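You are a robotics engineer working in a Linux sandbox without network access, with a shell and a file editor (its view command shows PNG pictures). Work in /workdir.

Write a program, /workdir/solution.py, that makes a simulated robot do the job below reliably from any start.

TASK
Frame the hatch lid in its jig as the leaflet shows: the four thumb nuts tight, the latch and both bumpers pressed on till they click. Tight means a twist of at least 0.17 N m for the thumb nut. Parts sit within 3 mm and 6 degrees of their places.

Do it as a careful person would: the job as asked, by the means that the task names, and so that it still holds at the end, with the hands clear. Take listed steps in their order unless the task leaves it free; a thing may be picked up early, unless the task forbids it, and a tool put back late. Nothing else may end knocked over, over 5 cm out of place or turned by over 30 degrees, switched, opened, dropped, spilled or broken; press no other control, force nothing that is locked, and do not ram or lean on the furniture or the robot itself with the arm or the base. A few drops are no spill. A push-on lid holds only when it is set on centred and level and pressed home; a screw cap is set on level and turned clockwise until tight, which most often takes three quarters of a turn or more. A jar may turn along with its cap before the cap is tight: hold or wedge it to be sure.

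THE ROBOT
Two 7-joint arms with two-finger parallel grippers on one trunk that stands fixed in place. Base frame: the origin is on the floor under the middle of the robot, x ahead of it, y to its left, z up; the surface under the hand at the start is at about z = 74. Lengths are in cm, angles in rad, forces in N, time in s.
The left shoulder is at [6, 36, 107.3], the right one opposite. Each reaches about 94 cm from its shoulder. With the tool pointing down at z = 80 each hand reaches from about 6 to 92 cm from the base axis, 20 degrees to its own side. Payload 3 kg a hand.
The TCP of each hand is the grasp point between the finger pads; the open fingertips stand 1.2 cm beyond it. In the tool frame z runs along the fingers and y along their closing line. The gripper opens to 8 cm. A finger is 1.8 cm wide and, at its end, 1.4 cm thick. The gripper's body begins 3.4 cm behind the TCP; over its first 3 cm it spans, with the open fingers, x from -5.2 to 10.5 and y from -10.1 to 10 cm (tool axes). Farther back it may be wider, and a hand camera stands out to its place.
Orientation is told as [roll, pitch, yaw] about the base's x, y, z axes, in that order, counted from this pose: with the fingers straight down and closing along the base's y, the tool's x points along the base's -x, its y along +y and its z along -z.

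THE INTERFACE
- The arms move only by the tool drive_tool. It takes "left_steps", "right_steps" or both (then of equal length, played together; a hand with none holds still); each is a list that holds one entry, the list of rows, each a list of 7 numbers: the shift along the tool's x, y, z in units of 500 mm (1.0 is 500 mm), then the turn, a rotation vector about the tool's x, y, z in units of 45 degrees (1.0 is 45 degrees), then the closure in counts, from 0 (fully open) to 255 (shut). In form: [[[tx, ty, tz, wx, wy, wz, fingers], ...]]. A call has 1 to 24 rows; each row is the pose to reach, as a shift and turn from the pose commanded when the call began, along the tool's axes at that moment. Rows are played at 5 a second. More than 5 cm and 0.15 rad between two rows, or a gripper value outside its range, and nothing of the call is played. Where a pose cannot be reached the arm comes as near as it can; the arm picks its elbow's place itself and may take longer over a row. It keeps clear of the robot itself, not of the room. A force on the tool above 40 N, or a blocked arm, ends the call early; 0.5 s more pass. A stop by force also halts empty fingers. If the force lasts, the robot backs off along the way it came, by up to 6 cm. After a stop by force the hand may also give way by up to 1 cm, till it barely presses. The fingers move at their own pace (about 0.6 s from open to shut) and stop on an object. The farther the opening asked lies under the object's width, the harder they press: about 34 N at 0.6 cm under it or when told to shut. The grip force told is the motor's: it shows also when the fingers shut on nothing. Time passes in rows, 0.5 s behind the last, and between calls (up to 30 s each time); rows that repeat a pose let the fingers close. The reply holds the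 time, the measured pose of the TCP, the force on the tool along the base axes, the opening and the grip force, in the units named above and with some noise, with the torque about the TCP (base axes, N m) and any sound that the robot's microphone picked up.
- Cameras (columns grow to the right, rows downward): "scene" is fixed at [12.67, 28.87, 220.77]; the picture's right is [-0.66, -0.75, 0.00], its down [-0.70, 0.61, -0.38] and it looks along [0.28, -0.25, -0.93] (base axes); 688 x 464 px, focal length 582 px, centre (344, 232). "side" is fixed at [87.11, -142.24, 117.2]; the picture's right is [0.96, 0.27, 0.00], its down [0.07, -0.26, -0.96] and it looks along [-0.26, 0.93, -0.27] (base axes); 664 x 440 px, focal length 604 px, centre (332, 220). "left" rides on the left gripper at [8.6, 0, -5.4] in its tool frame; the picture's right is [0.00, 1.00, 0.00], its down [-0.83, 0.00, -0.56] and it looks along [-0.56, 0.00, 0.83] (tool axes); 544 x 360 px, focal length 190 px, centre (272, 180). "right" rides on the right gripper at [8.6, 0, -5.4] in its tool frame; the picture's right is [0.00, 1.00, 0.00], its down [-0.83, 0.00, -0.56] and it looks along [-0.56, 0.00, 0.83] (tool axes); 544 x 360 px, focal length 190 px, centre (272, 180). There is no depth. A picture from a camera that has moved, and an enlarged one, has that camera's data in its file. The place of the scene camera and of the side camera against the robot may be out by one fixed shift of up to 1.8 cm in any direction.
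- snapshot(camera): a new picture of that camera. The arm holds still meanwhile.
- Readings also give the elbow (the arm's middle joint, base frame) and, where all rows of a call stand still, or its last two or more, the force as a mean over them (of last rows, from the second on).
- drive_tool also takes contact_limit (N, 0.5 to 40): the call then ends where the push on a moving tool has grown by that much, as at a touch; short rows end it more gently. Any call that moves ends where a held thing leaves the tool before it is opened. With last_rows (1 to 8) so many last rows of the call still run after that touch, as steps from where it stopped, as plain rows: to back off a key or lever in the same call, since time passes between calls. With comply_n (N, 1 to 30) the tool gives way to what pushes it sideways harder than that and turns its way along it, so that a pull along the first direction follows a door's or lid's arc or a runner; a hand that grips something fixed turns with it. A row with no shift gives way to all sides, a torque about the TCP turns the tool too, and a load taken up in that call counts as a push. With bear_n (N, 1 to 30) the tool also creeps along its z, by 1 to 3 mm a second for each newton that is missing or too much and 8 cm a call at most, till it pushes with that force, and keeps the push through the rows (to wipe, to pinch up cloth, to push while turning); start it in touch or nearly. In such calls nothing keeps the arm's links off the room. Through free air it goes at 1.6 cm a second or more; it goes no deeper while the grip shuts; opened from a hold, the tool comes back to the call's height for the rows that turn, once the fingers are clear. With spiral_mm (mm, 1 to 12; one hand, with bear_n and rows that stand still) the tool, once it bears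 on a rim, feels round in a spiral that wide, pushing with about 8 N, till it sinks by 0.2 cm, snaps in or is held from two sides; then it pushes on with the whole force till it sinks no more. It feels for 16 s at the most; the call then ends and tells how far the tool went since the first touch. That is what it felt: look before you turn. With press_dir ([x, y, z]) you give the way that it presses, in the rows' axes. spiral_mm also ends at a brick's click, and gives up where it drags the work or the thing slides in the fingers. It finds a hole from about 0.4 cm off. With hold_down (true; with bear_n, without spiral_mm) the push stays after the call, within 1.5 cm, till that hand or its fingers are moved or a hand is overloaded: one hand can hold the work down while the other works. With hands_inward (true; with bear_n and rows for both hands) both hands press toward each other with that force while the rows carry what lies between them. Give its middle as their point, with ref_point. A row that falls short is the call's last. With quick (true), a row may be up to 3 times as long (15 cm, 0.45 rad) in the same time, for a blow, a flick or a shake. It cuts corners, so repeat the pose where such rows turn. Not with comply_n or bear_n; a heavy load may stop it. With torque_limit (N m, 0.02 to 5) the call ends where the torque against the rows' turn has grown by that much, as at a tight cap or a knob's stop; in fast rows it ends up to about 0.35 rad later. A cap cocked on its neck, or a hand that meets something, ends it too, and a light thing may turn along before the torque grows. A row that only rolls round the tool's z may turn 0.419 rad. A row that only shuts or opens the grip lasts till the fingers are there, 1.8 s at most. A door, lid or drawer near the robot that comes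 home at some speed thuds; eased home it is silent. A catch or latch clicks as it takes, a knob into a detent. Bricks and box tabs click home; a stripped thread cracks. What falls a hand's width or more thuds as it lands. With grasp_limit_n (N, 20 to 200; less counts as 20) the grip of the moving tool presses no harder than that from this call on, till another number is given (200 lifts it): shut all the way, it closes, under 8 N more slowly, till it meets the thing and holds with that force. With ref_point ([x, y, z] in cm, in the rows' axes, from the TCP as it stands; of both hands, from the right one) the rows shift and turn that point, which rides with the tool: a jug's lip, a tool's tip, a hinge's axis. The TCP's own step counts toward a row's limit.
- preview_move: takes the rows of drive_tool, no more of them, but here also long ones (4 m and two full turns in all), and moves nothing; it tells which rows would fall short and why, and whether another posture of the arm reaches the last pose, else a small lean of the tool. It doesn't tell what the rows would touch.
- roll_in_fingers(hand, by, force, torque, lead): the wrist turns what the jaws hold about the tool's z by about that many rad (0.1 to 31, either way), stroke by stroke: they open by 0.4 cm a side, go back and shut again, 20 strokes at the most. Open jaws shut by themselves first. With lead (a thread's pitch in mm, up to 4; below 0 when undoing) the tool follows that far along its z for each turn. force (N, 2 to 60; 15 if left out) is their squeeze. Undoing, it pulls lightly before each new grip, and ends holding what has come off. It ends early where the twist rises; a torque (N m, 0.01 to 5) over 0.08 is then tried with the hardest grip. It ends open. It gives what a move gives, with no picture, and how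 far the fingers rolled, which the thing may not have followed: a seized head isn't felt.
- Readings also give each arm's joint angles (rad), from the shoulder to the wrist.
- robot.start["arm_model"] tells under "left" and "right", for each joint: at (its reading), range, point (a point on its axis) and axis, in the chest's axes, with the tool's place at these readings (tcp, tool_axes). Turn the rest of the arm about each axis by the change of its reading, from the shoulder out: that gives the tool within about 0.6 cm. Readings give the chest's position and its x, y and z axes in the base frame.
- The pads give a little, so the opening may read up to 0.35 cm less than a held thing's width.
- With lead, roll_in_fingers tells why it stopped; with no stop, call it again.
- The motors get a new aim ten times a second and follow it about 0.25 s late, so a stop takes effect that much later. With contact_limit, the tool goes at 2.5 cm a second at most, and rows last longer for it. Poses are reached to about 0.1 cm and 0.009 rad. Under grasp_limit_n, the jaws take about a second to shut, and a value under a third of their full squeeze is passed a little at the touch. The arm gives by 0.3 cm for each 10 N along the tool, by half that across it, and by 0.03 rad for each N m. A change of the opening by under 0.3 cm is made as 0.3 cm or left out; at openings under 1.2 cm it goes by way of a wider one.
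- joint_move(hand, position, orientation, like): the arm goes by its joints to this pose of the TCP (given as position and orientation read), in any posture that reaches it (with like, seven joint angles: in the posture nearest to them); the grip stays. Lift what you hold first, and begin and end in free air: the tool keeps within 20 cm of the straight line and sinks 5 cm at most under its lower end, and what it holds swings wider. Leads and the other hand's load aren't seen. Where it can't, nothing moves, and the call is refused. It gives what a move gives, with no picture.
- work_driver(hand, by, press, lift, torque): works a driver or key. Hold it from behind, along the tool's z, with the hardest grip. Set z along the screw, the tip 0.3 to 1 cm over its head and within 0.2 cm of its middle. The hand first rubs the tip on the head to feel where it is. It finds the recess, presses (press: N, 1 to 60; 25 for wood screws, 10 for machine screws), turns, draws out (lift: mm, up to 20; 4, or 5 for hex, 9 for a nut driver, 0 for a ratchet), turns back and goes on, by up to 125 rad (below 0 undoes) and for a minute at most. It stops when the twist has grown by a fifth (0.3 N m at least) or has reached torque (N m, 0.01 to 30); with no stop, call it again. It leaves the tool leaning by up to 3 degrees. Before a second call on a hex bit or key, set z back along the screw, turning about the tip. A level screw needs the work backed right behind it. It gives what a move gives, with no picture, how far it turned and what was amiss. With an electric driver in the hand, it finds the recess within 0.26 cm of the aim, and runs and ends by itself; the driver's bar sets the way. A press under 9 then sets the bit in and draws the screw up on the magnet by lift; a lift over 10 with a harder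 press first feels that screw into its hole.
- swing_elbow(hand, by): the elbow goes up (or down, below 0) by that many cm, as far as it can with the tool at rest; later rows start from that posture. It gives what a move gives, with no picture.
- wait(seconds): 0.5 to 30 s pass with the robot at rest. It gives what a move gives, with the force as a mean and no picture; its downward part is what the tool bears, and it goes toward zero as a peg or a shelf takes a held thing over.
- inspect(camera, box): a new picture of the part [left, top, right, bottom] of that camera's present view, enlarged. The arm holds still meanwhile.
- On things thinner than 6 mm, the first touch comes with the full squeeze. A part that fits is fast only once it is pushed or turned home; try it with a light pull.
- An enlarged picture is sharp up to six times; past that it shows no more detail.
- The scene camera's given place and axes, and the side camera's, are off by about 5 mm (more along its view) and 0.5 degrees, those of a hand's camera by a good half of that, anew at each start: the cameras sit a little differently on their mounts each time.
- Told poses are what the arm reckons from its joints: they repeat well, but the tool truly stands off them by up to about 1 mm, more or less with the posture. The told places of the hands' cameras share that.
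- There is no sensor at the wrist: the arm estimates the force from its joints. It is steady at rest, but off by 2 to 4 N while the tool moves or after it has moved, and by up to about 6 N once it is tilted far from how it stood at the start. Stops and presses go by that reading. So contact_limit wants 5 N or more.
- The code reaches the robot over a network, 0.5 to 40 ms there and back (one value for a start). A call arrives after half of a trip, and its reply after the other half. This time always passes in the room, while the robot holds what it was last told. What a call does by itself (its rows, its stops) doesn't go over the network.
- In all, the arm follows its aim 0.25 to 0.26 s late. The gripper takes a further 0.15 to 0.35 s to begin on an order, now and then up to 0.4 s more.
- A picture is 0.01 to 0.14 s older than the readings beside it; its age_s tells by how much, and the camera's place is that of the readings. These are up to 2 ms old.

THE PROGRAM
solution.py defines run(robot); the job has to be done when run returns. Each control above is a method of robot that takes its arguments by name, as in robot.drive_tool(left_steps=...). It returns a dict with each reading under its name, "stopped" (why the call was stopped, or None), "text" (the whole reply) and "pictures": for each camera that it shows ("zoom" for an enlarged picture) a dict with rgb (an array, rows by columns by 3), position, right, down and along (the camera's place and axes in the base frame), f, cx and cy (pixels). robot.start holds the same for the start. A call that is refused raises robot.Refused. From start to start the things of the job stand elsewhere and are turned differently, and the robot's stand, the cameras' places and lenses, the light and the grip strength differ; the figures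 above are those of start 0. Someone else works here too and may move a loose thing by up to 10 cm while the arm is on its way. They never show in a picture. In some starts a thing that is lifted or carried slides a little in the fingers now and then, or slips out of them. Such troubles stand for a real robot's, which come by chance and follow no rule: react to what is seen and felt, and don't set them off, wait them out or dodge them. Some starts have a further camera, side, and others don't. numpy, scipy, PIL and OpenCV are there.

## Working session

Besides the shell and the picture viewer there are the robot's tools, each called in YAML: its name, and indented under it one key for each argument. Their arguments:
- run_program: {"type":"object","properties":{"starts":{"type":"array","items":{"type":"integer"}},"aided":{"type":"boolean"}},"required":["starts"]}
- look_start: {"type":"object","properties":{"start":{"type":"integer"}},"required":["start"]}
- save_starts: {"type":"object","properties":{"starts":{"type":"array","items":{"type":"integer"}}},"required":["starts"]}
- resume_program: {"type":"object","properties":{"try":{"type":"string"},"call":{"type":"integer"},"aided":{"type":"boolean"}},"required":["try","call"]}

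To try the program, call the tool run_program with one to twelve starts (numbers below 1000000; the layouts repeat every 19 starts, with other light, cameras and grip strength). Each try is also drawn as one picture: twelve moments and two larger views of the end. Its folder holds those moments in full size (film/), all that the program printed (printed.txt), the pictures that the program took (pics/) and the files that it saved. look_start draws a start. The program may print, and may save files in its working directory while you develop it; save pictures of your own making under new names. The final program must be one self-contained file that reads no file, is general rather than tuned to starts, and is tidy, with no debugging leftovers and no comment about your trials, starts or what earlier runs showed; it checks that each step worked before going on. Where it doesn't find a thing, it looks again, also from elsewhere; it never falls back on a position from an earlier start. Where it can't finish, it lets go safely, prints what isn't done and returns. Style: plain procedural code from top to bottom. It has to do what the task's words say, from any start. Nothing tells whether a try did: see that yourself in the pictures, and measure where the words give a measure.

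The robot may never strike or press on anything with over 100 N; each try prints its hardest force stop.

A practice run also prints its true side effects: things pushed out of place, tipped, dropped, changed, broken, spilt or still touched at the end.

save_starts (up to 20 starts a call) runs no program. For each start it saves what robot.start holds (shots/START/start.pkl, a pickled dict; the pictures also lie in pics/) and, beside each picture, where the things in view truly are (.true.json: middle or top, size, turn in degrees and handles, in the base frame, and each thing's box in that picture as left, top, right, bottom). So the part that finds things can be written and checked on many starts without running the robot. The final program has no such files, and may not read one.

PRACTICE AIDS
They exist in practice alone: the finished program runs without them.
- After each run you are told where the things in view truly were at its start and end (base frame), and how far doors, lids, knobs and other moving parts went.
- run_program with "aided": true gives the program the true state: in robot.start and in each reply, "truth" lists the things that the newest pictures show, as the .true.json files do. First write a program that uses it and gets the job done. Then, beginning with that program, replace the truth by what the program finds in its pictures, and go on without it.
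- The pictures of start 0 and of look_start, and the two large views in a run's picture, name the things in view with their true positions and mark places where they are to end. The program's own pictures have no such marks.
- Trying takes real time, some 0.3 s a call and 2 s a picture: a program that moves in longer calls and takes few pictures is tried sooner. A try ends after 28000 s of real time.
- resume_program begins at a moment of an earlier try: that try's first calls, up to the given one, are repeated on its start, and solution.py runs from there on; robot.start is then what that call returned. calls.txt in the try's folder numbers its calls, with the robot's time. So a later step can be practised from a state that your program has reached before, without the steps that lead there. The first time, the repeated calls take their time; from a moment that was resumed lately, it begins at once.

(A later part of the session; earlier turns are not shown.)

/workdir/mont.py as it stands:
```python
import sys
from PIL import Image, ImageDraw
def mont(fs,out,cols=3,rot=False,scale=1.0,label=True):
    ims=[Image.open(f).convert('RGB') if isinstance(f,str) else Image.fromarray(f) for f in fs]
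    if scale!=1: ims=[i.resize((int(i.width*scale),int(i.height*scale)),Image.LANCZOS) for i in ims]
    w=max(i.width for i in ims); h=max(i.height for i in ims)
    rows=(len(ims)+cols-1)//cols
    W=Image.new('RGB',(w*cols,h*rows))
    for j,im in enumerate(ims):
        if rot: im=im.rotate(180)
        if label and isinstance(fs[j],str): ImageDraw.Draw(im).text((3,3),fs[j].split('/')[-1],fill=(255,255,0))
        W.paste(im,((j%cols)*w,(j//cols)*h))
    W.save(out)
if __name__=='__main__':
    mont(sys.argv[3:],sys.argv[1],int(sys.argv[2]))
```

```bash
cd /workdir && cat build.sh && wc -l src/*.py exp/*.py *.py && cat src/10_head.py src/20_build.py src/25_shapes.py
```

```text
#!/bin/bash
# usage: build.sh [extra files appended after src]
cd /workdir; cat src/*.py "$@" > solution.py; python3 -m py_compile solution.py
   60 src/10_head.py
   48 src/20_build.py
  137 src/25_shapes.py
  148 src/30_fit.py
  146 src/40_motion.py
  125 src/50_map.py
   14 exp/survey.py
   14 g0.py
   46 g1.py
   57 g2.py
   35 g3.py
    8 g4.py
   43 g5.py
   81 g6.py
   43 lib0.py
   15 mont.py
   19 off.py
  553 solution.py
   21 t_det.py
 1613 total
"""Frames the hatch lid in its jig, in the order of the leaflet.

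The hand cameras do all the seeing: edge models of the parts and of the lid are
fitted to their pictures, on the table, in the fingers and in place.
Lengths are in cm, angles in rad, forces in N. A pose is a 4 x 4 matrix.
"""
import itertools

import cv2
import numpy as np
from scipy import ndimage
from scipy.spatial import ConvexHull
from scipy.spatial.transform import Rotation

PI = np.pi


# ------------------------------------------------------------------ poses

def frame(x=0.0, y=0.0, z=0.0, yaw=0.0):
    c, s = np.cos(yaw), np.sin(yaw)
    return np.array([[c, -s, 0, x], [s, c, 0, y], [0, 0, 1, z], [0, 0, 0, 1.0]])


def nudge(step):
    """The pose that shifts by step[:3] and turns by the rotation vector step[3:]."""
    pose = np.eye(4)
    pose[:3, :3] = Rotation.from_rotvec(np.array(step[3:6], float)).as_matrix()
    pose[:3, 3] = step[:3]
    return pose


def inverse(pose):
    out = np.eye(4)
    out[:3, :3] = pose[:3, :3].T
    out[:3, 3] = -pose[:3, :3].T @ pose[:3, 3]
    return out


def between(a, b):
    """The shift and the turn that lead from pose a to pose b, in a's axes."""
    step = inverse(a) @ b
    return np.r_[step[:3, 3], Rotation.from_matrix(step[:3, :3]).as_rotvec()]


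def apply(pose, points):
    return np.asarray(points, float) @ pose[:3, :3].T + pose[:3, 3]


def heading(pose):
    return np.arctan2(pose[1, 0], pose[0, 0])


def wrap(angle):
    return (angle + PI) % (2 * PI) - PI


def length(vector):
    return float(np.linalg.norm(vector))


# ------------------------------------------------------------------ edge models

def new_shape():
    """Edge points with their directions, round posts, and the convex solids that hide them."""
    return dict(points=np.zeros((0, 3)), along=np.zeros((0, 3)), posts=[], solids=[], corners=[])


def add_line(shape, a, b, step=0.25):
    a, b = np.array(a, float), np.array(b, float)
    count = max(2, int(length(b - a) / step))
    share = (np.arange(count) + 1.0)[:, None] / (count + 1)
    shape["points"] = np.r_[shape["points"], a + share * (b - a)]
    shape["along"] = np.r_[shape["along"], np.tile((b - a) / length(b - a), (count, 1))]


def add_outline(shape, outline, z, step=0.25):
    for a, b in zip(outline, outline[1:] + outline[:1]):
        add_line(shape, (*a, z), (*b, z), step)


def add_ring(shape, x, y, z, radius, count=20):
    turn = (np.arange(count) + 0.5) * 2 * PI / count
    c, s, zero = np.cos(turn), np.sin(turn), np.zeros(count)
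    shape["points"] = np.r_[shape["points"], np.c_[x + radius * c, y + radius * s, zero + z]]
    shape["along"] = np.r_[shape["along"], np.c_[-s, c, zero]]


def add_solid(shape, corners):
    corners = np.array(corners, float)
    planes = ConvexHull(corners).equations
    shape["solids"].append(planes[np.unique(planes.round(4) + 0.0, axis=0, return_index=True)[1]])
    shape["corners"].append(corners)


def add_prism(shape, outline, z0, z1):
    add_solid(shape, [(x, y, z) for x, y in outline for z in (z0, z1)])


def add_post(shape, x, y, z0, z1, r0, r1):
    turn = np.arange(12) * PI / 6
    add_solid(shape, [(x + r * np.cos(t), y + r * np.sin(t), z) for t in turn for z, r in ((z0, r0), (z1, r1))])
    shape["posts"].append((x, y, z0, z1, r0, r1))


def rectangle(x0, x1, y0, y1):
    return [(x0, y0), (x1, y0), (x1, y1), (x0, y1)]


# ------------------------------------------------------------------ the parts and the lid
# A part's frame has its origin on its underside, at its middle or its corner hole.

TUBE = 1.27      # side of the square tube
PLATE = 0.25     # thickness of the hinge strip and the gussets
HOLE = 0.31      # radius of the drilled holes
LID_TOP = 0.8    # height of the lid's sheet over the table


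def tube_shape(size, hole_at):
    shape, outline = new_shape(), rectangle(-size / 2, size / 2, -TUBE / 2, TUBE / 2)
    add_prism(shape, outline, 0, TUBE)
    add_outline(shape, outline, TUBE)
    add_outline(shape, outline, 0, 0.5)
    for x in (-hole_at, hole_at):
        add_ring(shape, x, 0, TUBE, HOLE)
    for x in (-size / 2, size / 2):
        for y in (-TUBE / 2, TUBE / 2):
            add_line(shape, (x, y, 0), (x, y, TUBE))
    return dict(shape, face=outline, face_z=TUBE)


def bracket_shape():
    shape, k, end = new_shape(), TUBE / 2, 6.0 - TUBE / 2
    outline = [(-k, -k), (end, -k), (end, k), (k, k), (k, end), (-k, end)]
    add_prism(shape, rectangle(-k, end, -k, k), 0, TUBE)
    add_prism(shape, rectangle(-k, k, -k, end), 0, TUBE)
    add_outline(shape, outline, TUBE)
    add_outline(shape, outline, 0, 0.5)
    for x, y in ((0, 0), (3.6, 0), (0, 3.6)):
        add_ring(shape, x, y, TUBE, HOLE)
    for x, y in outline:
        add_line(shape, (x, y, 0), (x, y, TUBE))
    return dict(shape, face=outline, face_z=TUBE)


def plate_shape(outline, holes, tab, tab_foot, tab_top):
    """A drilled plate with an upright tab: a gusset or the hinge."""
    shape = new_shape()
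    add_prism(shape, outline, 0, PLATE)
    add_outline(shape, outline, PLATE, 0.3)
    for x, y in holes:
        add_ring(shape, x, y, PLATE, HOLE)
    add_prism(shape, tab, 0, tab_top)
    add_outline(shape, tab, tab_top, 0.4)
    for x, y in tab:
        add_line(shape, (x, y, tab_foot), (x, y, tab_top))
    return dict(shape, face=outline, face_z=PLATE)


def gusset_shape():
    tab = [((out - along) / 2 ** 0.5, (out + along) / 2 ** 0.5) for out, along in rectangle(4.05, 4.25, -2.5, 2.5)]
    outline = [(-0.8, -0.8), (5.8, -0.8), (5.8, 0.2), (0.2, 5.8), (-0.8, 5.8)]
    return plate_shape(outline, [(0, 0), (3.6, 0), (0, 3.6)], tab, PLATE, 1.3)


def hinge_shape():
    holes = [(0, y) for y in (-12.9, -9.3, 9.3, 12.9)]
    shape = plate_shape(rectangle(-0.9, 0.9, -13.8, 13.8), holes, rectangle(0.95, 1.15, -8, 8), 0.6, 2.6)
    add_prism(shape, rectangle(0.8, 1.3, -8, 8), 0, 0.55)
    return shape


def circle(radius):
    return [(radius * np.cos(t), radius * np.sin(t)) for t in np.arange(16) * PI / 8]


def nut_shape():
    shape = new_shape()
    add_post(shape, 0, 0, 0, 1.0, 0.6, 0.6)
    add_post(shape, 0, 0, 1.0, 1.66, 1.24, 1.24)
    for z, radius, count in ((0, 0.6, 20), (1.0, 1.24, 24), (1.77, 1.11, 40), (1.77, HOLE, 24)):
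        add_ring(shape, 0, 0, z, radius, count)
    return dict(shape, face=circle(1.2), face_z=1.77)


def bumper_shape():
    shape = new_shape()
    for z0, z1, r0, r1 in ((0, 0.7, 0.82, 0.82), (0.7, 1.23, 0.82, 0.78), (1.23, 1.45, 0.78, 0.6)):
        add_post(shape, 0, 0, z0, z1, r0, r1)
    add_ring(shape, 0, 0, 0, 0.82, 40)
    add_ring(shape, 0, 0, 1.45, 0.6, 24)
    return dict(shape, face=circle(0.88), face_z=0.7)


def latch_shape():
    shape, body = new_shape(), rectangle(-1.7, 1.7, -2, 2)
    plate, tongue = rectangle(-0.6, 1.0, -1.1, 1.1), rectangle(-3.57, -1.75, -0.67, 0.67)
    add_prism(shape, body, 0, 2.68)
    add_outline(shape, body, 0, 0.2)
    for x, y in body:
        add_line(shape, (x, y, 0), (x, y, 0.75), 0.2)
    add_outline(shape, rectangle(-1.63, 1.63, -1.93, 1.93), 2.69, 0.4)
    add_prism(shape, plate, 2.68, 2.8)
    add_outline(shape, plate, 2.8, 0.12)
    add_prism(shape, tongue, 1.5, 2.24)
    add_outline(shape, tongue, 2.24, 0.3)
    face = [(1.7, -2), (1.7, 2), (-1.7, 2), (-1.7, 0.7), (-3.6, 0.7), (-3.6, -0.7), (-1.7, -0.7), (-1.7, -2)]
    return dict(shape, face=face, face_z=2.0)


def lid_shape():
    """The sheet with its pins; x points to the hinge side, and z counts from the sheet's top."""
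    shape, outline = new_shape(), rectangle(-9.89, 9.89, -13.89, 13.89)
    add_prism(shape, outline, -LID_TOP, 0)
    add_outline(shape, outline, 0, 0.3)
    pins = [(-5.8, y, 0.8) for y in (-1.1, 1.1)]
    for a, b in itertools.product((-1, 1), repeat=2):
        pins += [(8.9 * a, 12.9 * b, 2.58), (8.9 * a, 9.3 * b, 1.8), (5.3 * a, 12.9 * b, 1.8),
                 (8.9 * a, 5.0 * b, 2.0 if a < 0 else 1.15), (2.0 * a, 12.9 * b, 1.15), (6.0 * a, 4.5 * b, 1.15)]
    for x, y, top in pins:
        radius, tip = (0.295, 0.2) if top > 2.5 else (0.255, 0.122)
        add_post(shape, x, y, 0, top - 0.19, radius, radius)
        add_post(shape, x, y, top - 0.19, top, radius, tip)
        add_ring(shape, x, y, top, tip, 8)
        add_ring(shape, x, y, 0, radius, 10)
    return dict(shape, face=outline, face_z=0.0)


def hand_shape(opening):
    """The fingers and the front of the gripper's body, in the tool's frame."""
    shape = new_shape()
    for side in (-1, 1):
        tip = ((-0.02, 1.25), (1.45, 1.25), (-0.02, -1.0), (2.0, -1.0))
        shank = ((0.2, -0.8), (2.3, -0.2), (0.6, -3.6), (4.0, -3.6))
        for half, section in ((1.0, tip), (1.25, shank)):
            add_solid(shape, [(x, side * (opening / 2 + y), z) for x in (-half, half) for y, z in section])
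    add_prism(shape, rectangle(-3, 3, -10, 10), -6, -3.3)
    return shape


LID = lid_shape()
SHAPES = {"bracket": bracket_shape(), "short tube": tube_shape(6.9, 2.0), "long tube": tube_shape(14.9, 5.0),
          "rib": tube_shape(16.2, 6.0), "hinge": hinge_shape(), "gusset": gusset_shape(), "nut": nut_shape(),
          "latch": latch_shape(), "bumper": bumper_shape()}
```

```bash
cd /workdir && cat src/30_fit.py src/40_motion.py
```

```text
# ------------------------------------------------------------------ fitting a model to pictures

def project(view, points):
    """Pixels and depths of points in a view."""
    local = apply(inverse(view["camera"]), points)
    depth = np.maximum(local[..., 2], 0.1)
    return view["centre"] + view["f"] * local[..., :2] / depth[..., None], depth


def outline_points(shape, eye):
    """The shape's edge points and directions, with the flanks of its posts as seen from eye."""
    points, along = [shape["points"]], [shape["along"]]
    for x, y, z0, z1, r0, r1 in shape["posts"]:
        slope = (r1 - r0) / (z1 - z0)
        lean = (r0 + slope * (eye[2] - z0)) / max(np.hypot(eye[0] - x, eye[1] - y), 0.01)
        count = int(np.clip((z1 - z0) / 0.12, 2, 12))
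        share = (np.arange(count) + 0.5)[:, None] / count
        for side in (-1, 1) if abs(lean) < 0.95 else ():
            turn = np.arctan2(eye[1] - y, eye[0] - x) + side * np.arccos(lean)
            a = np.array([x + r0 * np.cos(turn), y + r0 * np.sin(turn), z0])
            b = np.array([x + r1 * np.cos(turn), y + r1 * np.sin(turn), z1])
            points.append(a + share * (b - a))
            along.append(np.tile((b - a) / length(b - a), (count, 1)))
    return np.concatenate(points), np.concatenate(along)


def hidden(points, eye, things, inset=0.012):
    """Which points lie behind a solid of things, a list of (shape, pose), as seen from eye."""
    out = np.zeros(len(points), bool)
    for shape, pose in things:
        back = inverse(pose)
        start, end = apply(back, points), apply(back, eye)
        for planes in shape["solids"]:
            a = start @ planes[:, :3].T + planes[:, 3] + inset
            b = planes[:, :3] @ end + planes[:, 3] + inset
            cross = a / np.where(np.abs(a - b) < 1e-9, 1e-9, a - b)
            enter = np.where(a > 0, np.where(b > 0, 2.0, cross), 0.0).max(1)
            leave = np.where((a <= 0) & (b > 0), cross, 1.0).min(1)
            out |= enter < leave
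    return out


def tones(view):
    """Log brightness and two colour ratios of the picture, lightly smoothed."""
    if "tones" not in view:
        r, g, b = cv2.split(np.log(cv2.GaussianBlur(view["rgb"].astype(np.float32), (0, 0), 0.8) + 12))
        view["tones"] = cv2.merge([(r + g + b) / 3, 0.9 * (r - b), 0.9 * (g - (r + b) / 2)])
    return view["tones"]


def find_edges(view, shape, pose, reach, things):
    """Looks across each visible edge point for steps in the picture, up to reach cm either way."""
    eye = view["camera"][:3, 3]
    own, along = outline_points(shape, apply(inverse(pose), eye))
    points = apply(pose, own)
    pixel, depth = project(view, points)
    tangent = project(view, apply(pose, own + 0.01 * along))[0] - pixel
    scale = view["f"] / depth
    stretch = np.linalg.norm(tangent, axis=1) + 1e-9
    height, width = view["rgb"].shape[:2]
    keep = np.flatnonzero((pixel > 4).all(1) & (pixel < (width - 4, height - 4)).all(1) & (stretch > 0.002 * scale))
    keep = keep[~hidden(points[keep], eye, [(shape, pose)] + list(things) + view["hand"])]
    if len(keep) < 4:
        return None
    own, points, pixel, scale = own[keep], points[keep], pixel[keep], scale[keep]
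    tangent = tangent[keep] / stretch[keep, None]
    normal = np.c_[-tangent[:, 1], tangent[:, 0]]
    span = int(np.clip(reach * np.median(scale), 5, 70)) + 2
    across = np.arange(-span, span + 1)
    strips = []
    for aside in (-1.5, 0.0, 1.5):
        at = (pixel[:, None] + across[:, None] * normal[:, None] + aside * tangent[:, None] - 0.5).astype(np.float32)
        strips.append(cv2.remap(tones(view), at, None, cv2.INTER_LINEAR, borderMode=cv2.BORDER_REPLICATE))
    mean = sum(strips) / 3
    step = np.linalg.norm(mean[:, 2:] - mean[:, :-2], axis=2) / 2
    askew = np.linalg.norm(strips[2] - strips[0], axis=2)[:, 1:-1] / 3
    before, here, after = step[:, :-2], step[:, 1:-1], step[:, 2:]
    clean = np.maximum(here - askew[:, 1:-1], 0) * ((here >= before) & (here > after))
    offset = across[2:-2] + np.clip(0.5 * (before - after) / np.minimum(before - 2 * here + after, -1e-9), -0.5, 0.5)
    local = apply(inverse(view["camera"]), points)
    gain = scale[:, None] * np.c_[normal, -(normal * local[:, :2]).sum(1) / local[:, 2]]
    gain_own = gain @ view["camera"][:3, :3].T @ pose[:3, :3]
    slopes = np.c_[gain_own, np.cross(own, gain_own), -gain, -np.cross(local, gain)]
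    return dict(strength=clean ** 2 / (clean ** 2 + 0.018 ** 2), offset=offset, slopes=slopes, scale=scale,
                index=keep, pixel=pixel, normal=normal)


def best_guess(edges, guesses, blur):
    """The row of guesses (pose steps) that lays most edge points on steps in the pictures."""
    score = np.zeros(len(guesses))
    for found in edges:
        sigma = max(1.0, blur * np.median(found["scale"]))
        size = found["strength"].shape[1]
        near = np.exp(-0.5 * (np.arange(-int(2.5 * sigma), int(2.5 * sigma) + 1) / sigma) ** 2)
        likely = np.exp(ndimage.grey_dilation(np.log(found["strength"] + 1e-3), structure=np.log(near)[None]))
        likely = np.pad(likely, ((0, 0), (1, 1)))
        rows = np.arange(0, len(likely), 1 + len(likely) // 400)
        column = np.rint(guesses @ found["slopes"][rows, :6].T + size // 2 + 1).astype(int)
        score += likely[rows, np.clip(column, 0, size + 1)].sum(1) * len(likely) / len(rows)
    return guesses[np.argmax(score)]


def match(found, step, blur):
    """For each edge point, the likeliest step in the picture: its offset, its weight and the tolerance."""
    sigma = np.hypot(0.7, blur * found["scale"])
    miss = found["offset"] - (found["slopes"] @ step)[:, None]
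    likely = found["strength"] * np.exp(-0.5 * (miss / sigma[:, None]) ** 2)
    pick = np.arange(len(likely)), likely.argmax(1)
    return found["offset"][pick], likely[pick], sigma


def fit(shape, pose, views, search, free, things=(), mount=(0,) * 6):
    """Fits a shape to the views.

    search: how far the pose may be out along its six ways; free: how far each may give in the fine fit;
    mount: the same for the camera on the hand. Gives the pose, the share of the edges that were found,
    their number, and the correction of the camera.
    """
    radius = np.linalg.norm(shape["points"], axis=1).mean()
    lever = np.array([1, 1, 1, radius, radius, radius])
    wide = np.array(search, float) * lever
    give = np.maximum(np.r_[free, mount], 1e-7)
    total, correction = np.zeros(12), np.eye(4)
    for stage in range(3):
        moved = [dict(view, camera=view["camera"] @ correction, tones=tones(view)) for view in views]
        reach = max(length(wide), 0.15) * 1.1 if stage == 0 else 0.15
        edges = [found for view in moved for found in [find_edges(view, shape, pose, reach, things)] if found]
        if not edges:
            return pose, 0.0, 0, correction
        step, blur = np.zeros(12), 0.04
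        if stage == 0 and wide.any():
            blur = max(0.04, (np.prod(2 * wide[wide > 0]) / 3000) ** (1 / np.count_nonzero(wide)) * 0.7)
            ticks = [np.linspace(-w, w, 2 * int(np.ceil(0.7 * w / blur)) + 1) for w in wide]
            step[:6] = best_guess(edges, np.array(list(itertools.product(*ticks))) / lever, blur)
            total -= step
        for blur in np.geomspace(blur, 0.015, 5):
            normal, target = np.diag(give ** -2.0), -total / give ** 2
            for found in edges:
                offset, weight, sigma = match(found, step, blur)
                weighted = found["slopes"].T * (weight / sigma ** 2 / 4)
                normal, target = normal + weighted @ found["slopes"], target + weighted @ offset
            step = np.linalg.solve(normal, target)
        total += step
        pose, correction = pose @ nudge(step[:6]), correction @ nudge(step[6:])
    weights = np.concatenate([match(found, step, 0.025)[1] for found in edges])
    return pose, float(weights.mean()), len(weights), correction


# ------------------------------------------------------------------ the arms

HANDS = ("left", "right")
SIDE = {"left": 1, "right": -1}
DOWN = np.diag([-1.0, 1.0, -1.0, 1.0])
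state = {}


class Trouble(Exception):
    """A step did not work out."""


def call(control, **arguments):
    """Works a control of the robot and keeps its readings."""
    reply = getattr(state["robot"], control)(**arguments)
    state["readings"].update({name: value for name, value in reply.items() if name != "pictures"})
    return reply


def reading(hand, name):
    return np.array(state["readings"][f"{hand}_{name}"], float)


def tool(hand):
    pose = np.eye(4)
    pose[:3, :3] = Rotation.from_euler("xyz", reading(hand, "orientation")).as_matrix()
    pose[:3, 3] = reading(hand, "position")
    return pose @ DOWN


def tool_at(x, y, z, yaw=0.0, pitch=0.0):
    return frame(x, y, z, yaw) @ nudge([0, 0, 0, 0, pitch, 0]) @ DOWN


def raised(pose, height):
    return frame(z=height) @ pose


def from_shoulder(hand, point):
    return np.asarray(point)[:3] - state["shoulder"][hand]


def wrist_angles(hand, pose):
    """The tool's lean (a level rotation vector) and its turn about the vertical, as the wrist can take it."""
    axis = np.cross([0, 0, -1], pose[:3, 2])
    lean = axis * np.arcsin(min(length(axis), 1.0)) / max(length(axis), 1e-9)
    yaw = heading(nudge(np.r_[0, 0, 0, -lean]) @ pose @ DOWN)
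    arm = from_shoulder(hand, pose[:3, 3])
    middle = np.arctan2(arm[1], arm[0]) - SIDE[hand] * PI / 4
    return lean, middle + wrap(yaw - middle), wrap(yaw - middle)


def path(hand, start, goal, pace):
    """Poses from start to goal, at most pace cm apart, easing in and out."""
    a, b = (np.r_[pose[:3, 3], wrist_angles(hand, pose)[0], wrist_angles(hand, pose)[1]] for pose in (start, goal))
    steps = max(length(b[:3] - a[:3]) / pace, (length(b[3:6] - a[3:6]) + abs(b[6] - a[6])) / 0.135)
    weights = np.ones(int(np.ceil(steps)) or 1)
    if len(weights) > 2:
        weights = np.r_[0.5, weights[1:], 0.5]
    return [nudge(p[:6]) @ frame(yaw=p[6]) @ DOWN for p in a + np.cumsum(weights)[:, None] / weights.sum() * (b - a)]


def counts(opening):
    return float(np.clip(255 * (1 - opening / 8), 0, 255))


def rows_for(hand, start, poses):
    scale = np.array([50, 50, 50, PI / 4, PI / 4, PI / 4])
    return [[*map(float, between(start, pose) / scale), state["closure"][hand]] for pose in poses]


def play(hand, poses, **options):
    """Drives the tool through the poses; gives the last reply."""
    start = tool(hand)
    for first in range(0, len(poses), 22):
        chunk = poses[first:first + 22]
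        reply = call("drive_tool", **{f"{hand}_steps": [rows_for(hand, start, chunk)]}, **options)
        if reply["stopped"]:
            break
        start = chunk[-1]
    return reply


def move(hand, *goals, pace=4.5, **options):
    poses = [tool(hand)]
    for goal in goals:
        poses += path(hand, poses[-1], goal, pace)
    return play(hand, poses[1:], **options)


def set_fingers(hand, opening, **options):
    state["closure"][hand] = counts(opening)
    return play(hand, [tool(hand)], **options)


# ------------------------------------------------------------------ the hand cameras

def camera_pose(picture):
    pose = np.eye(4)
    pose[:3, :3] = Rotation.from_matrix(np.array([picture["right"], picture["down"], picture["along"]]).T).as_matrix()
    pose[:3, 3] = picture["position"]
    return pose


def take(hand, box):
    """An enlarged picture of a box of the hand's camera, as a view with the camera's corrected pose."""
    picture = call("inspect", camera=hand, box=[float(edge) for edge in box])["pictures"]["zoom"]
    told = camera_pose(picture)
    hand_pose = told @ inverse(state["mount"][hand])
    return dict(rgb=picture["rgb"], f=picture["f"], centre=np.array([picture["cx"], picture["cy"]]),
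                camera=told @ state["mount_error"][hand], tool=hand_pose,
                hand=[(hand_shape(float(reading(hand, "gripper_width"))), hand_pose)])


def views_of(hand, points, zoom=1.0):
    """Views that cover the points, enlarged at least zoom times."""
    lens = state["lens"][hand]
    size = lens["size"]
    pixel, depth = project(dict(lens, camera=tool(hand) @ state["mount"][hand] @ state["mount_error"][hand]), points)
    pixel = np.clip(pixel[depth > 1], 0, size)
    if not len(pixel):
        return []
    low, extent = pixel.min(0), np.ptp(pixel, axis=0) + 1
    tiles = np.ceil(extent / size * zoom - 0.1).clip(1).astype(int)
    box = size * np.clip((extent / tiles / size).max(), 1 / 6, 1)
    views = []
    for tile in itertools.product(*map(range, tiles)):
        corner = np.clip(low + (np.array(tile) + 0.5) * extent / tiles - box / 2, 0, size - box)
        views.append(take(hand, [*corner, *(corner + box)]))
    return views


def begin(robot):
    start = robot.start
    state.update(robot=robot, readings={name: value for name, value in start.items() if name != "pictures"},
                 closure={}, shoulder={}, mount={}, mount_error={}, lens={})
    for hand in HANDS:
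        picture = start["pictures"][hand] if hand in start["pictures"] else call("snapshot", camera=hand)["pictures"][hand]
        state["closure"][hand] = 0.0
        state["shoulder"][hand] = np.array(start["chest position"]) + start["arm_model"][hand]["point"][1]
        state["mount"][hand] = inverse(tool(hand)) @ camera_pose(picture)
        state["mount_error"][hand] = np.eye(4)
        state["lens"][hand] = dict(f=picture["f"], centre=np.array([picture["cx"], picture["cy"]]),
                                   size=np.array(picture["rgb"].shape[1::-1], float))
```

```bash
cd /workdir && cat src/50_map.py exp/survey.py off.py t_det.py
```

```text
# ------------------------------------------------------------------ finding things on the table

CELL = 0.25      # side of a cell of the table maps
SYMMETRY = {"short tube": 2, "long tube": 2, "rib": 2, "nut": 0, "bumper": 0}    # like turns; 0: round


def hand_mask(view):
    """1 where the picture is free of the hand."""
    free = np.ones(view["rgb"].shape[:2], np.uint8)
    for shape, pose in view["hand"]:
        for corners in shape["corners"]:
            hull = cv2.convexHull(np.clip(project(view, apply(pose, corners))[0], -9000, 9000).astype(np.int32))
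            cv2.fillConvexPoly(free, hull, 0)
    return cv2.erode(free, np.ones((5, 5)), borderValue=0)


def table_map(views, area, z):
    """Lays views from one place on the level plane at z, over the area (x0, x1, y0, y1).

    Gives for each cell how wood-coloured it is, how much it stands out as a small thing, and whether it was seen.
    """
    x, y = np.meshgrid(np.arange(area[0], area[1], CELL), np.arange(area[2], area[3], CELL), indexing="ij")
    points = np.dstack([x, y, np.full(x.shape, z)])
    warmth, glare, count = np.zeros((3,) + x.shape, np.float32)
    for view in views:
        pixel = (project(view, points)[0] - 0.5).astype(np.float32)
        seen = cv2.remap(hand_mask(view), pixel, None, cv2.INTER_NEAREST) > 0
        if seen.any():
            tone = cv2.remap(tones(view), pixel, None, cv2.INTER_LINEAR, borderMode=cv2.BORDER_REFLECT)
            usual = cv2.medianBlur((tone[..., 0] * 44).astype(np.uint8), 33) / 44
            warmth, glare, count = warmth + seen * tone[..., 1], glare + seen * (tone[..., 0] - usual), count + seen
    warmth, glare = (np.float32(layer / np.maximum(count, 1)) for layer in (warmth, glare))
    wood = cv2.morphologyEx(warmth, cv2.MORPH_CLOSE, cv2.getStructuringElement(cv2.MORPH_ELLIPSE, (25, 25)))
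    stands_out = np.clip((wood - warmth + 0.5 * np.maximum(glare - 0.1, 0) - 0.07) / 0.16, 0, 1) * (count > 0)
    return warmth, np.float32(stands_out), count > 0


def stencil(outline, yaw, margin=0.0):
    """The turned outline, grown by margin, as a square picture round its origin."""
    corners = np.array(outline) @ frame(yaw=yaw)[:2, :2].T
    half = int((np.linalg.norm(corners, axis=1).max() + 3.5) / CELL)
    out = np.zeros((2 * half + 1,) * 2, np.uint8)
    cv2.fillPoly(out, [np.rint((corners[:, ::-1] / CELL + half) * 16).astype(np.int32)], 1, shift=4)
    return np.float32(ndimage.distance_transform_edt(out == 0) * CELL <= margin) if margin else np.float32(out)


def slide(layer, kernel):
    return cv2.filter2D(layer, -1, kernel, borderType=cv2.BORDER_CONSTANT)


def spots(stands_out, kind):
    """Cells and turns at which the kind's outline fits things that stand out, each with the area that it explains."""
    outline, turns = SHAPES[kind]["face"], SYMMETRY.get(kind, 1)
    size = np.ptp(outline, axis=0).max()
    yaws = np.arange(0, 2 * PI / turns, min(0.9 / size, 0.2)) if turns else [0.0]
    best, best_yaw = np.full(stands_out.shape, -1.0, np.float32), np.zeros(stands_out.shape)
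    for yaw in yaws:
        inner = stencil(outline, yaw)
        score = slide(stands_out, (inner - (stencil(outline, yaw, 1.2) - stencil(outline, yaw, 0.4))) / inner.sum())
        best, best_yaw = np.maximum(best, score), np.where(score > best, yaw, best_yaw)
    peaks = np.argwhere((best > 0.3) & (best == ndimage.maximum_filter(best, 9)))
    return [((best[i, j] - 0.3) * inner.sum(), i, j, best_yaw[i, j]) for i, j in peaks]


def footprint(kind, pose):
    """Points that cover the part's outline, on the table."""
    inner = stencil(SHAPES[kind]["face"], 0.0)
    return apply(pose, np.c_[(np.argwhere(inner[::2, ::2] > 0) * 2 - len(inner) // 2) * CELL, [0] * int(inner[::2, ::2].sum())])[:, :2]


def gap(a, b):
    """The least distance between two sets of points."""
    return float(np.linalg.norm(a[:, None] - b[None], axis=2).min())


def find_parts(views, area, kinds):
    """The parts that lie on the table in the area, as seen in views from one place."""
    table, eye = state["table"], views[0]["camera"][:3, 3]
    stands_out = table_map(views, area, table + 1.0)[1]
    guesses = []
    for kind in kinds:
        for explained, i, j, yaw in spots(stands_out, kind):
            seen_at = np.array([area[0] + i * CELL, area[2] + j * CELL]) - eye[:2]
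            x, y = eye[:2] + seen_at * (eye[2] - table - SHAPES[kind]["face_z"]) / (eye[2] - table - 1.0)
            guesses.append((explained, kind, frame(x, y, table, yaw)))
    parts, sure = [], []
    for explained, kind, pose in sorted(guesses, key=lambda guess: -guess[0]):
        points = footprint(kind, pose)
        if any(explained < 0.6 * more and gap(points, other) < 0.3 for more, other in sure):
            continue
        turn = 0.7 / np.ptp(SHAPES[kind]["face"], axis=0).max() if SYMMETRY.get(kind, 1) else 0
        pose, share, count = fit(SHAPES[kind], pose, views, (0.7, 0.7, 0, 0, 0, turn), (1, 1, 0.05, 0, 0, turn))[:3]
        if share > 0.45 and count > 30:
            parts.append(dict(kind=kind, pose=pose, share=share, merit=(share - 0.4) * explained ** 0.5))
            if share > 0.6:
                sure.append((explained, points))
    return distinct(parts)


def distinct(parts):
    """Of parts that overlap, the best one."""
    kept = []
    for part in sorted(parts, key=lambda part: -part["merit"]):
        points = footprint(part["kind"], part["pose"])
        if all(gap(points, footprint(other["kind"], other["pose"])) > 0.4 for other in kept):
            kept.append(part)
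    return kept


def find_lid(views, area):
    """The pose of the lid, a grey sheet amid the wood, and the share of its edges that were found."""
    warmth, _, seen = table_map(views, area, state["table"] + LID_TOP)
    warmth = np.float32(np.where(seen, warmth, np.median(warmth[seen])))
    best = (-1.0, None)
    for yaw in np.arange(-PI / 2, PI / 2, 0.06):
        inner = stencil(LID["face"], yaw)
        band = stencil(LID["face"], yaw, 2.5) - inner
        rim = inner - cv2.erode(inner, np.ones((17, 17)))
        score = slide(warmth, band / band.sum() - rim / rim.sum())
        i, j = np.unravel_index(score.argmax(), score.shape)
        if score[i, j] > best[0]:
            best = (score[i, j], frame(area[0] + i * CELL, area[2] + j * CELL, state["table"] + LID_TOP, yaw))
    return fit(LID, best[1], views, (0.7, 0.7, 1.0, 0, 0, 0.04), (1, 1, 1, 0, 0, 0.1))[:2]

import pickle,time
def run(robot):
    begin(robot); out=[]; t0=time.time()
    def shoot(h,tag):
        for u in (20,188,356):
            for v in (0,111):
                w=take(h,[u,v,u+168,v+111.2]); w.pop('hand'); out.append(dict(w,side=h,tag=tag))
    move('right',tool_at(38,-48,105))
    for h in HANDS:
        s=SIDE[h]
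        for x,y in ((46,3*s),(70,3*s),(70,40*s),(46,40*s))[::1 if h=='left' else -1][:4 if h=='left' else 2]:
            r=move(h,tool_at(x,y,109,0,0.3))
            shoot(h,(x,y))
    pickle.dump(out,open('survey.pkl','wb')); print(time.time()-t0)
import pickle,glob,json,time,sys
for f in sorted(glob.glob('/workdir/src/*.py')): exec(compile(open(f).read(),f,'exec'))
from PIL import Image
from mont import mont
def survey_views(s):
    V=pickle.load(open(glob.glob(f'/workdir/runs/00[67]_start{s}/survey.pkl')[0],'rb'))
    H=hand_shape(8.0)
    for v in V: v['hand']=[(H,v['tool'])]
    return V
def truth(s):
    return json.load(open(f'/workdir/shots/{s}/pics/000_scene.true.json'))['things']
def draw(view,shape,pose,things=(),k=2,im=None):
    if im is None: im=cv2.resize(view['rgb'],None,fx=k,fy=k,interpolation=cv2.INTER_CUBIC)
    e=find_edges(view,shape,pose,0.15,things)
    if e:
        o,w,s=match(e,np.zeros(12),0.025)
        for p,ww in zip(e['pixel'],w):
            cv2.circle(im,(int((p[0]*k-.5)*16),int((p[1]*k-.5)*16)),14,(0,255,0) if ww>0.4 else (255,0,0),-1,cv2.LINE_AA,4)
    return im
from off import *
state['table']=74.0
ORI={'bracket':(2.365,2.365,0),'gusset':(2.5,2.5,0),'hinge':(.2,0,-90),'latch':(-.95,0,-90)}
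NAME={'drilled corner bracket':'bracket','long frame tube':'long tube','short frame tube':'short tube','cross rib':'rib','corner gusset':'gusset','lid hinge':'hinge','slam latch':'latch','thumb nut':'nut'}
res={}
for s in map(int,sys.argv[1:]):
    V=survey_views(s); t=time.time(); parts=[]; lids=[]
    for k in range(0,36,6):
        W=V[k:k+6]; e=W[0]['camera'][:3,3]; area=(e[0]-22,e[0]+28,e[1]-34,e[1]+34)
        parts+=find_parts(W,area,SHAPES)
        if k<12: lids.append(find_lid(W,area))
    parts=distinct(parts); lid,q=max(lids,key=lambda l:l[1]); res[s]=(lid,parts)
    from collections import Counter
    miss=[];used=set()
    for T in truth(s):
        k=NAME[T['name']]; o=ORI.get(k,(0,0,0)); ok=False
        for i,p in enumerate(parts):
            if p['kind']==k and length(apply(p['pose'],[o[0],o[1],0])[:2]-T['centre'][:2])<1.2: ok=True; used.add(i)
        if not ok and T['centre'][0]<82: miss.append((k,T['centre'][:2]))
    print(s,round(time.time()-t),lid[:3,3].round(1),round(np.degrees(heading(lid))),[round(l[1],2) for l in lids],'miss',miss,'minq',round(min(parts[i]['share'] for i in used),2),'rest',[(p['kind'],*p['pose'][:2,3].round().astype(int).tolist(),round(p['share'],2)) for i,p in enumerate(parts) if i not in used])
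    pickle.dump(res,open(f'/tmp/det{sys.argv[1]}.pkl','wb'))
```

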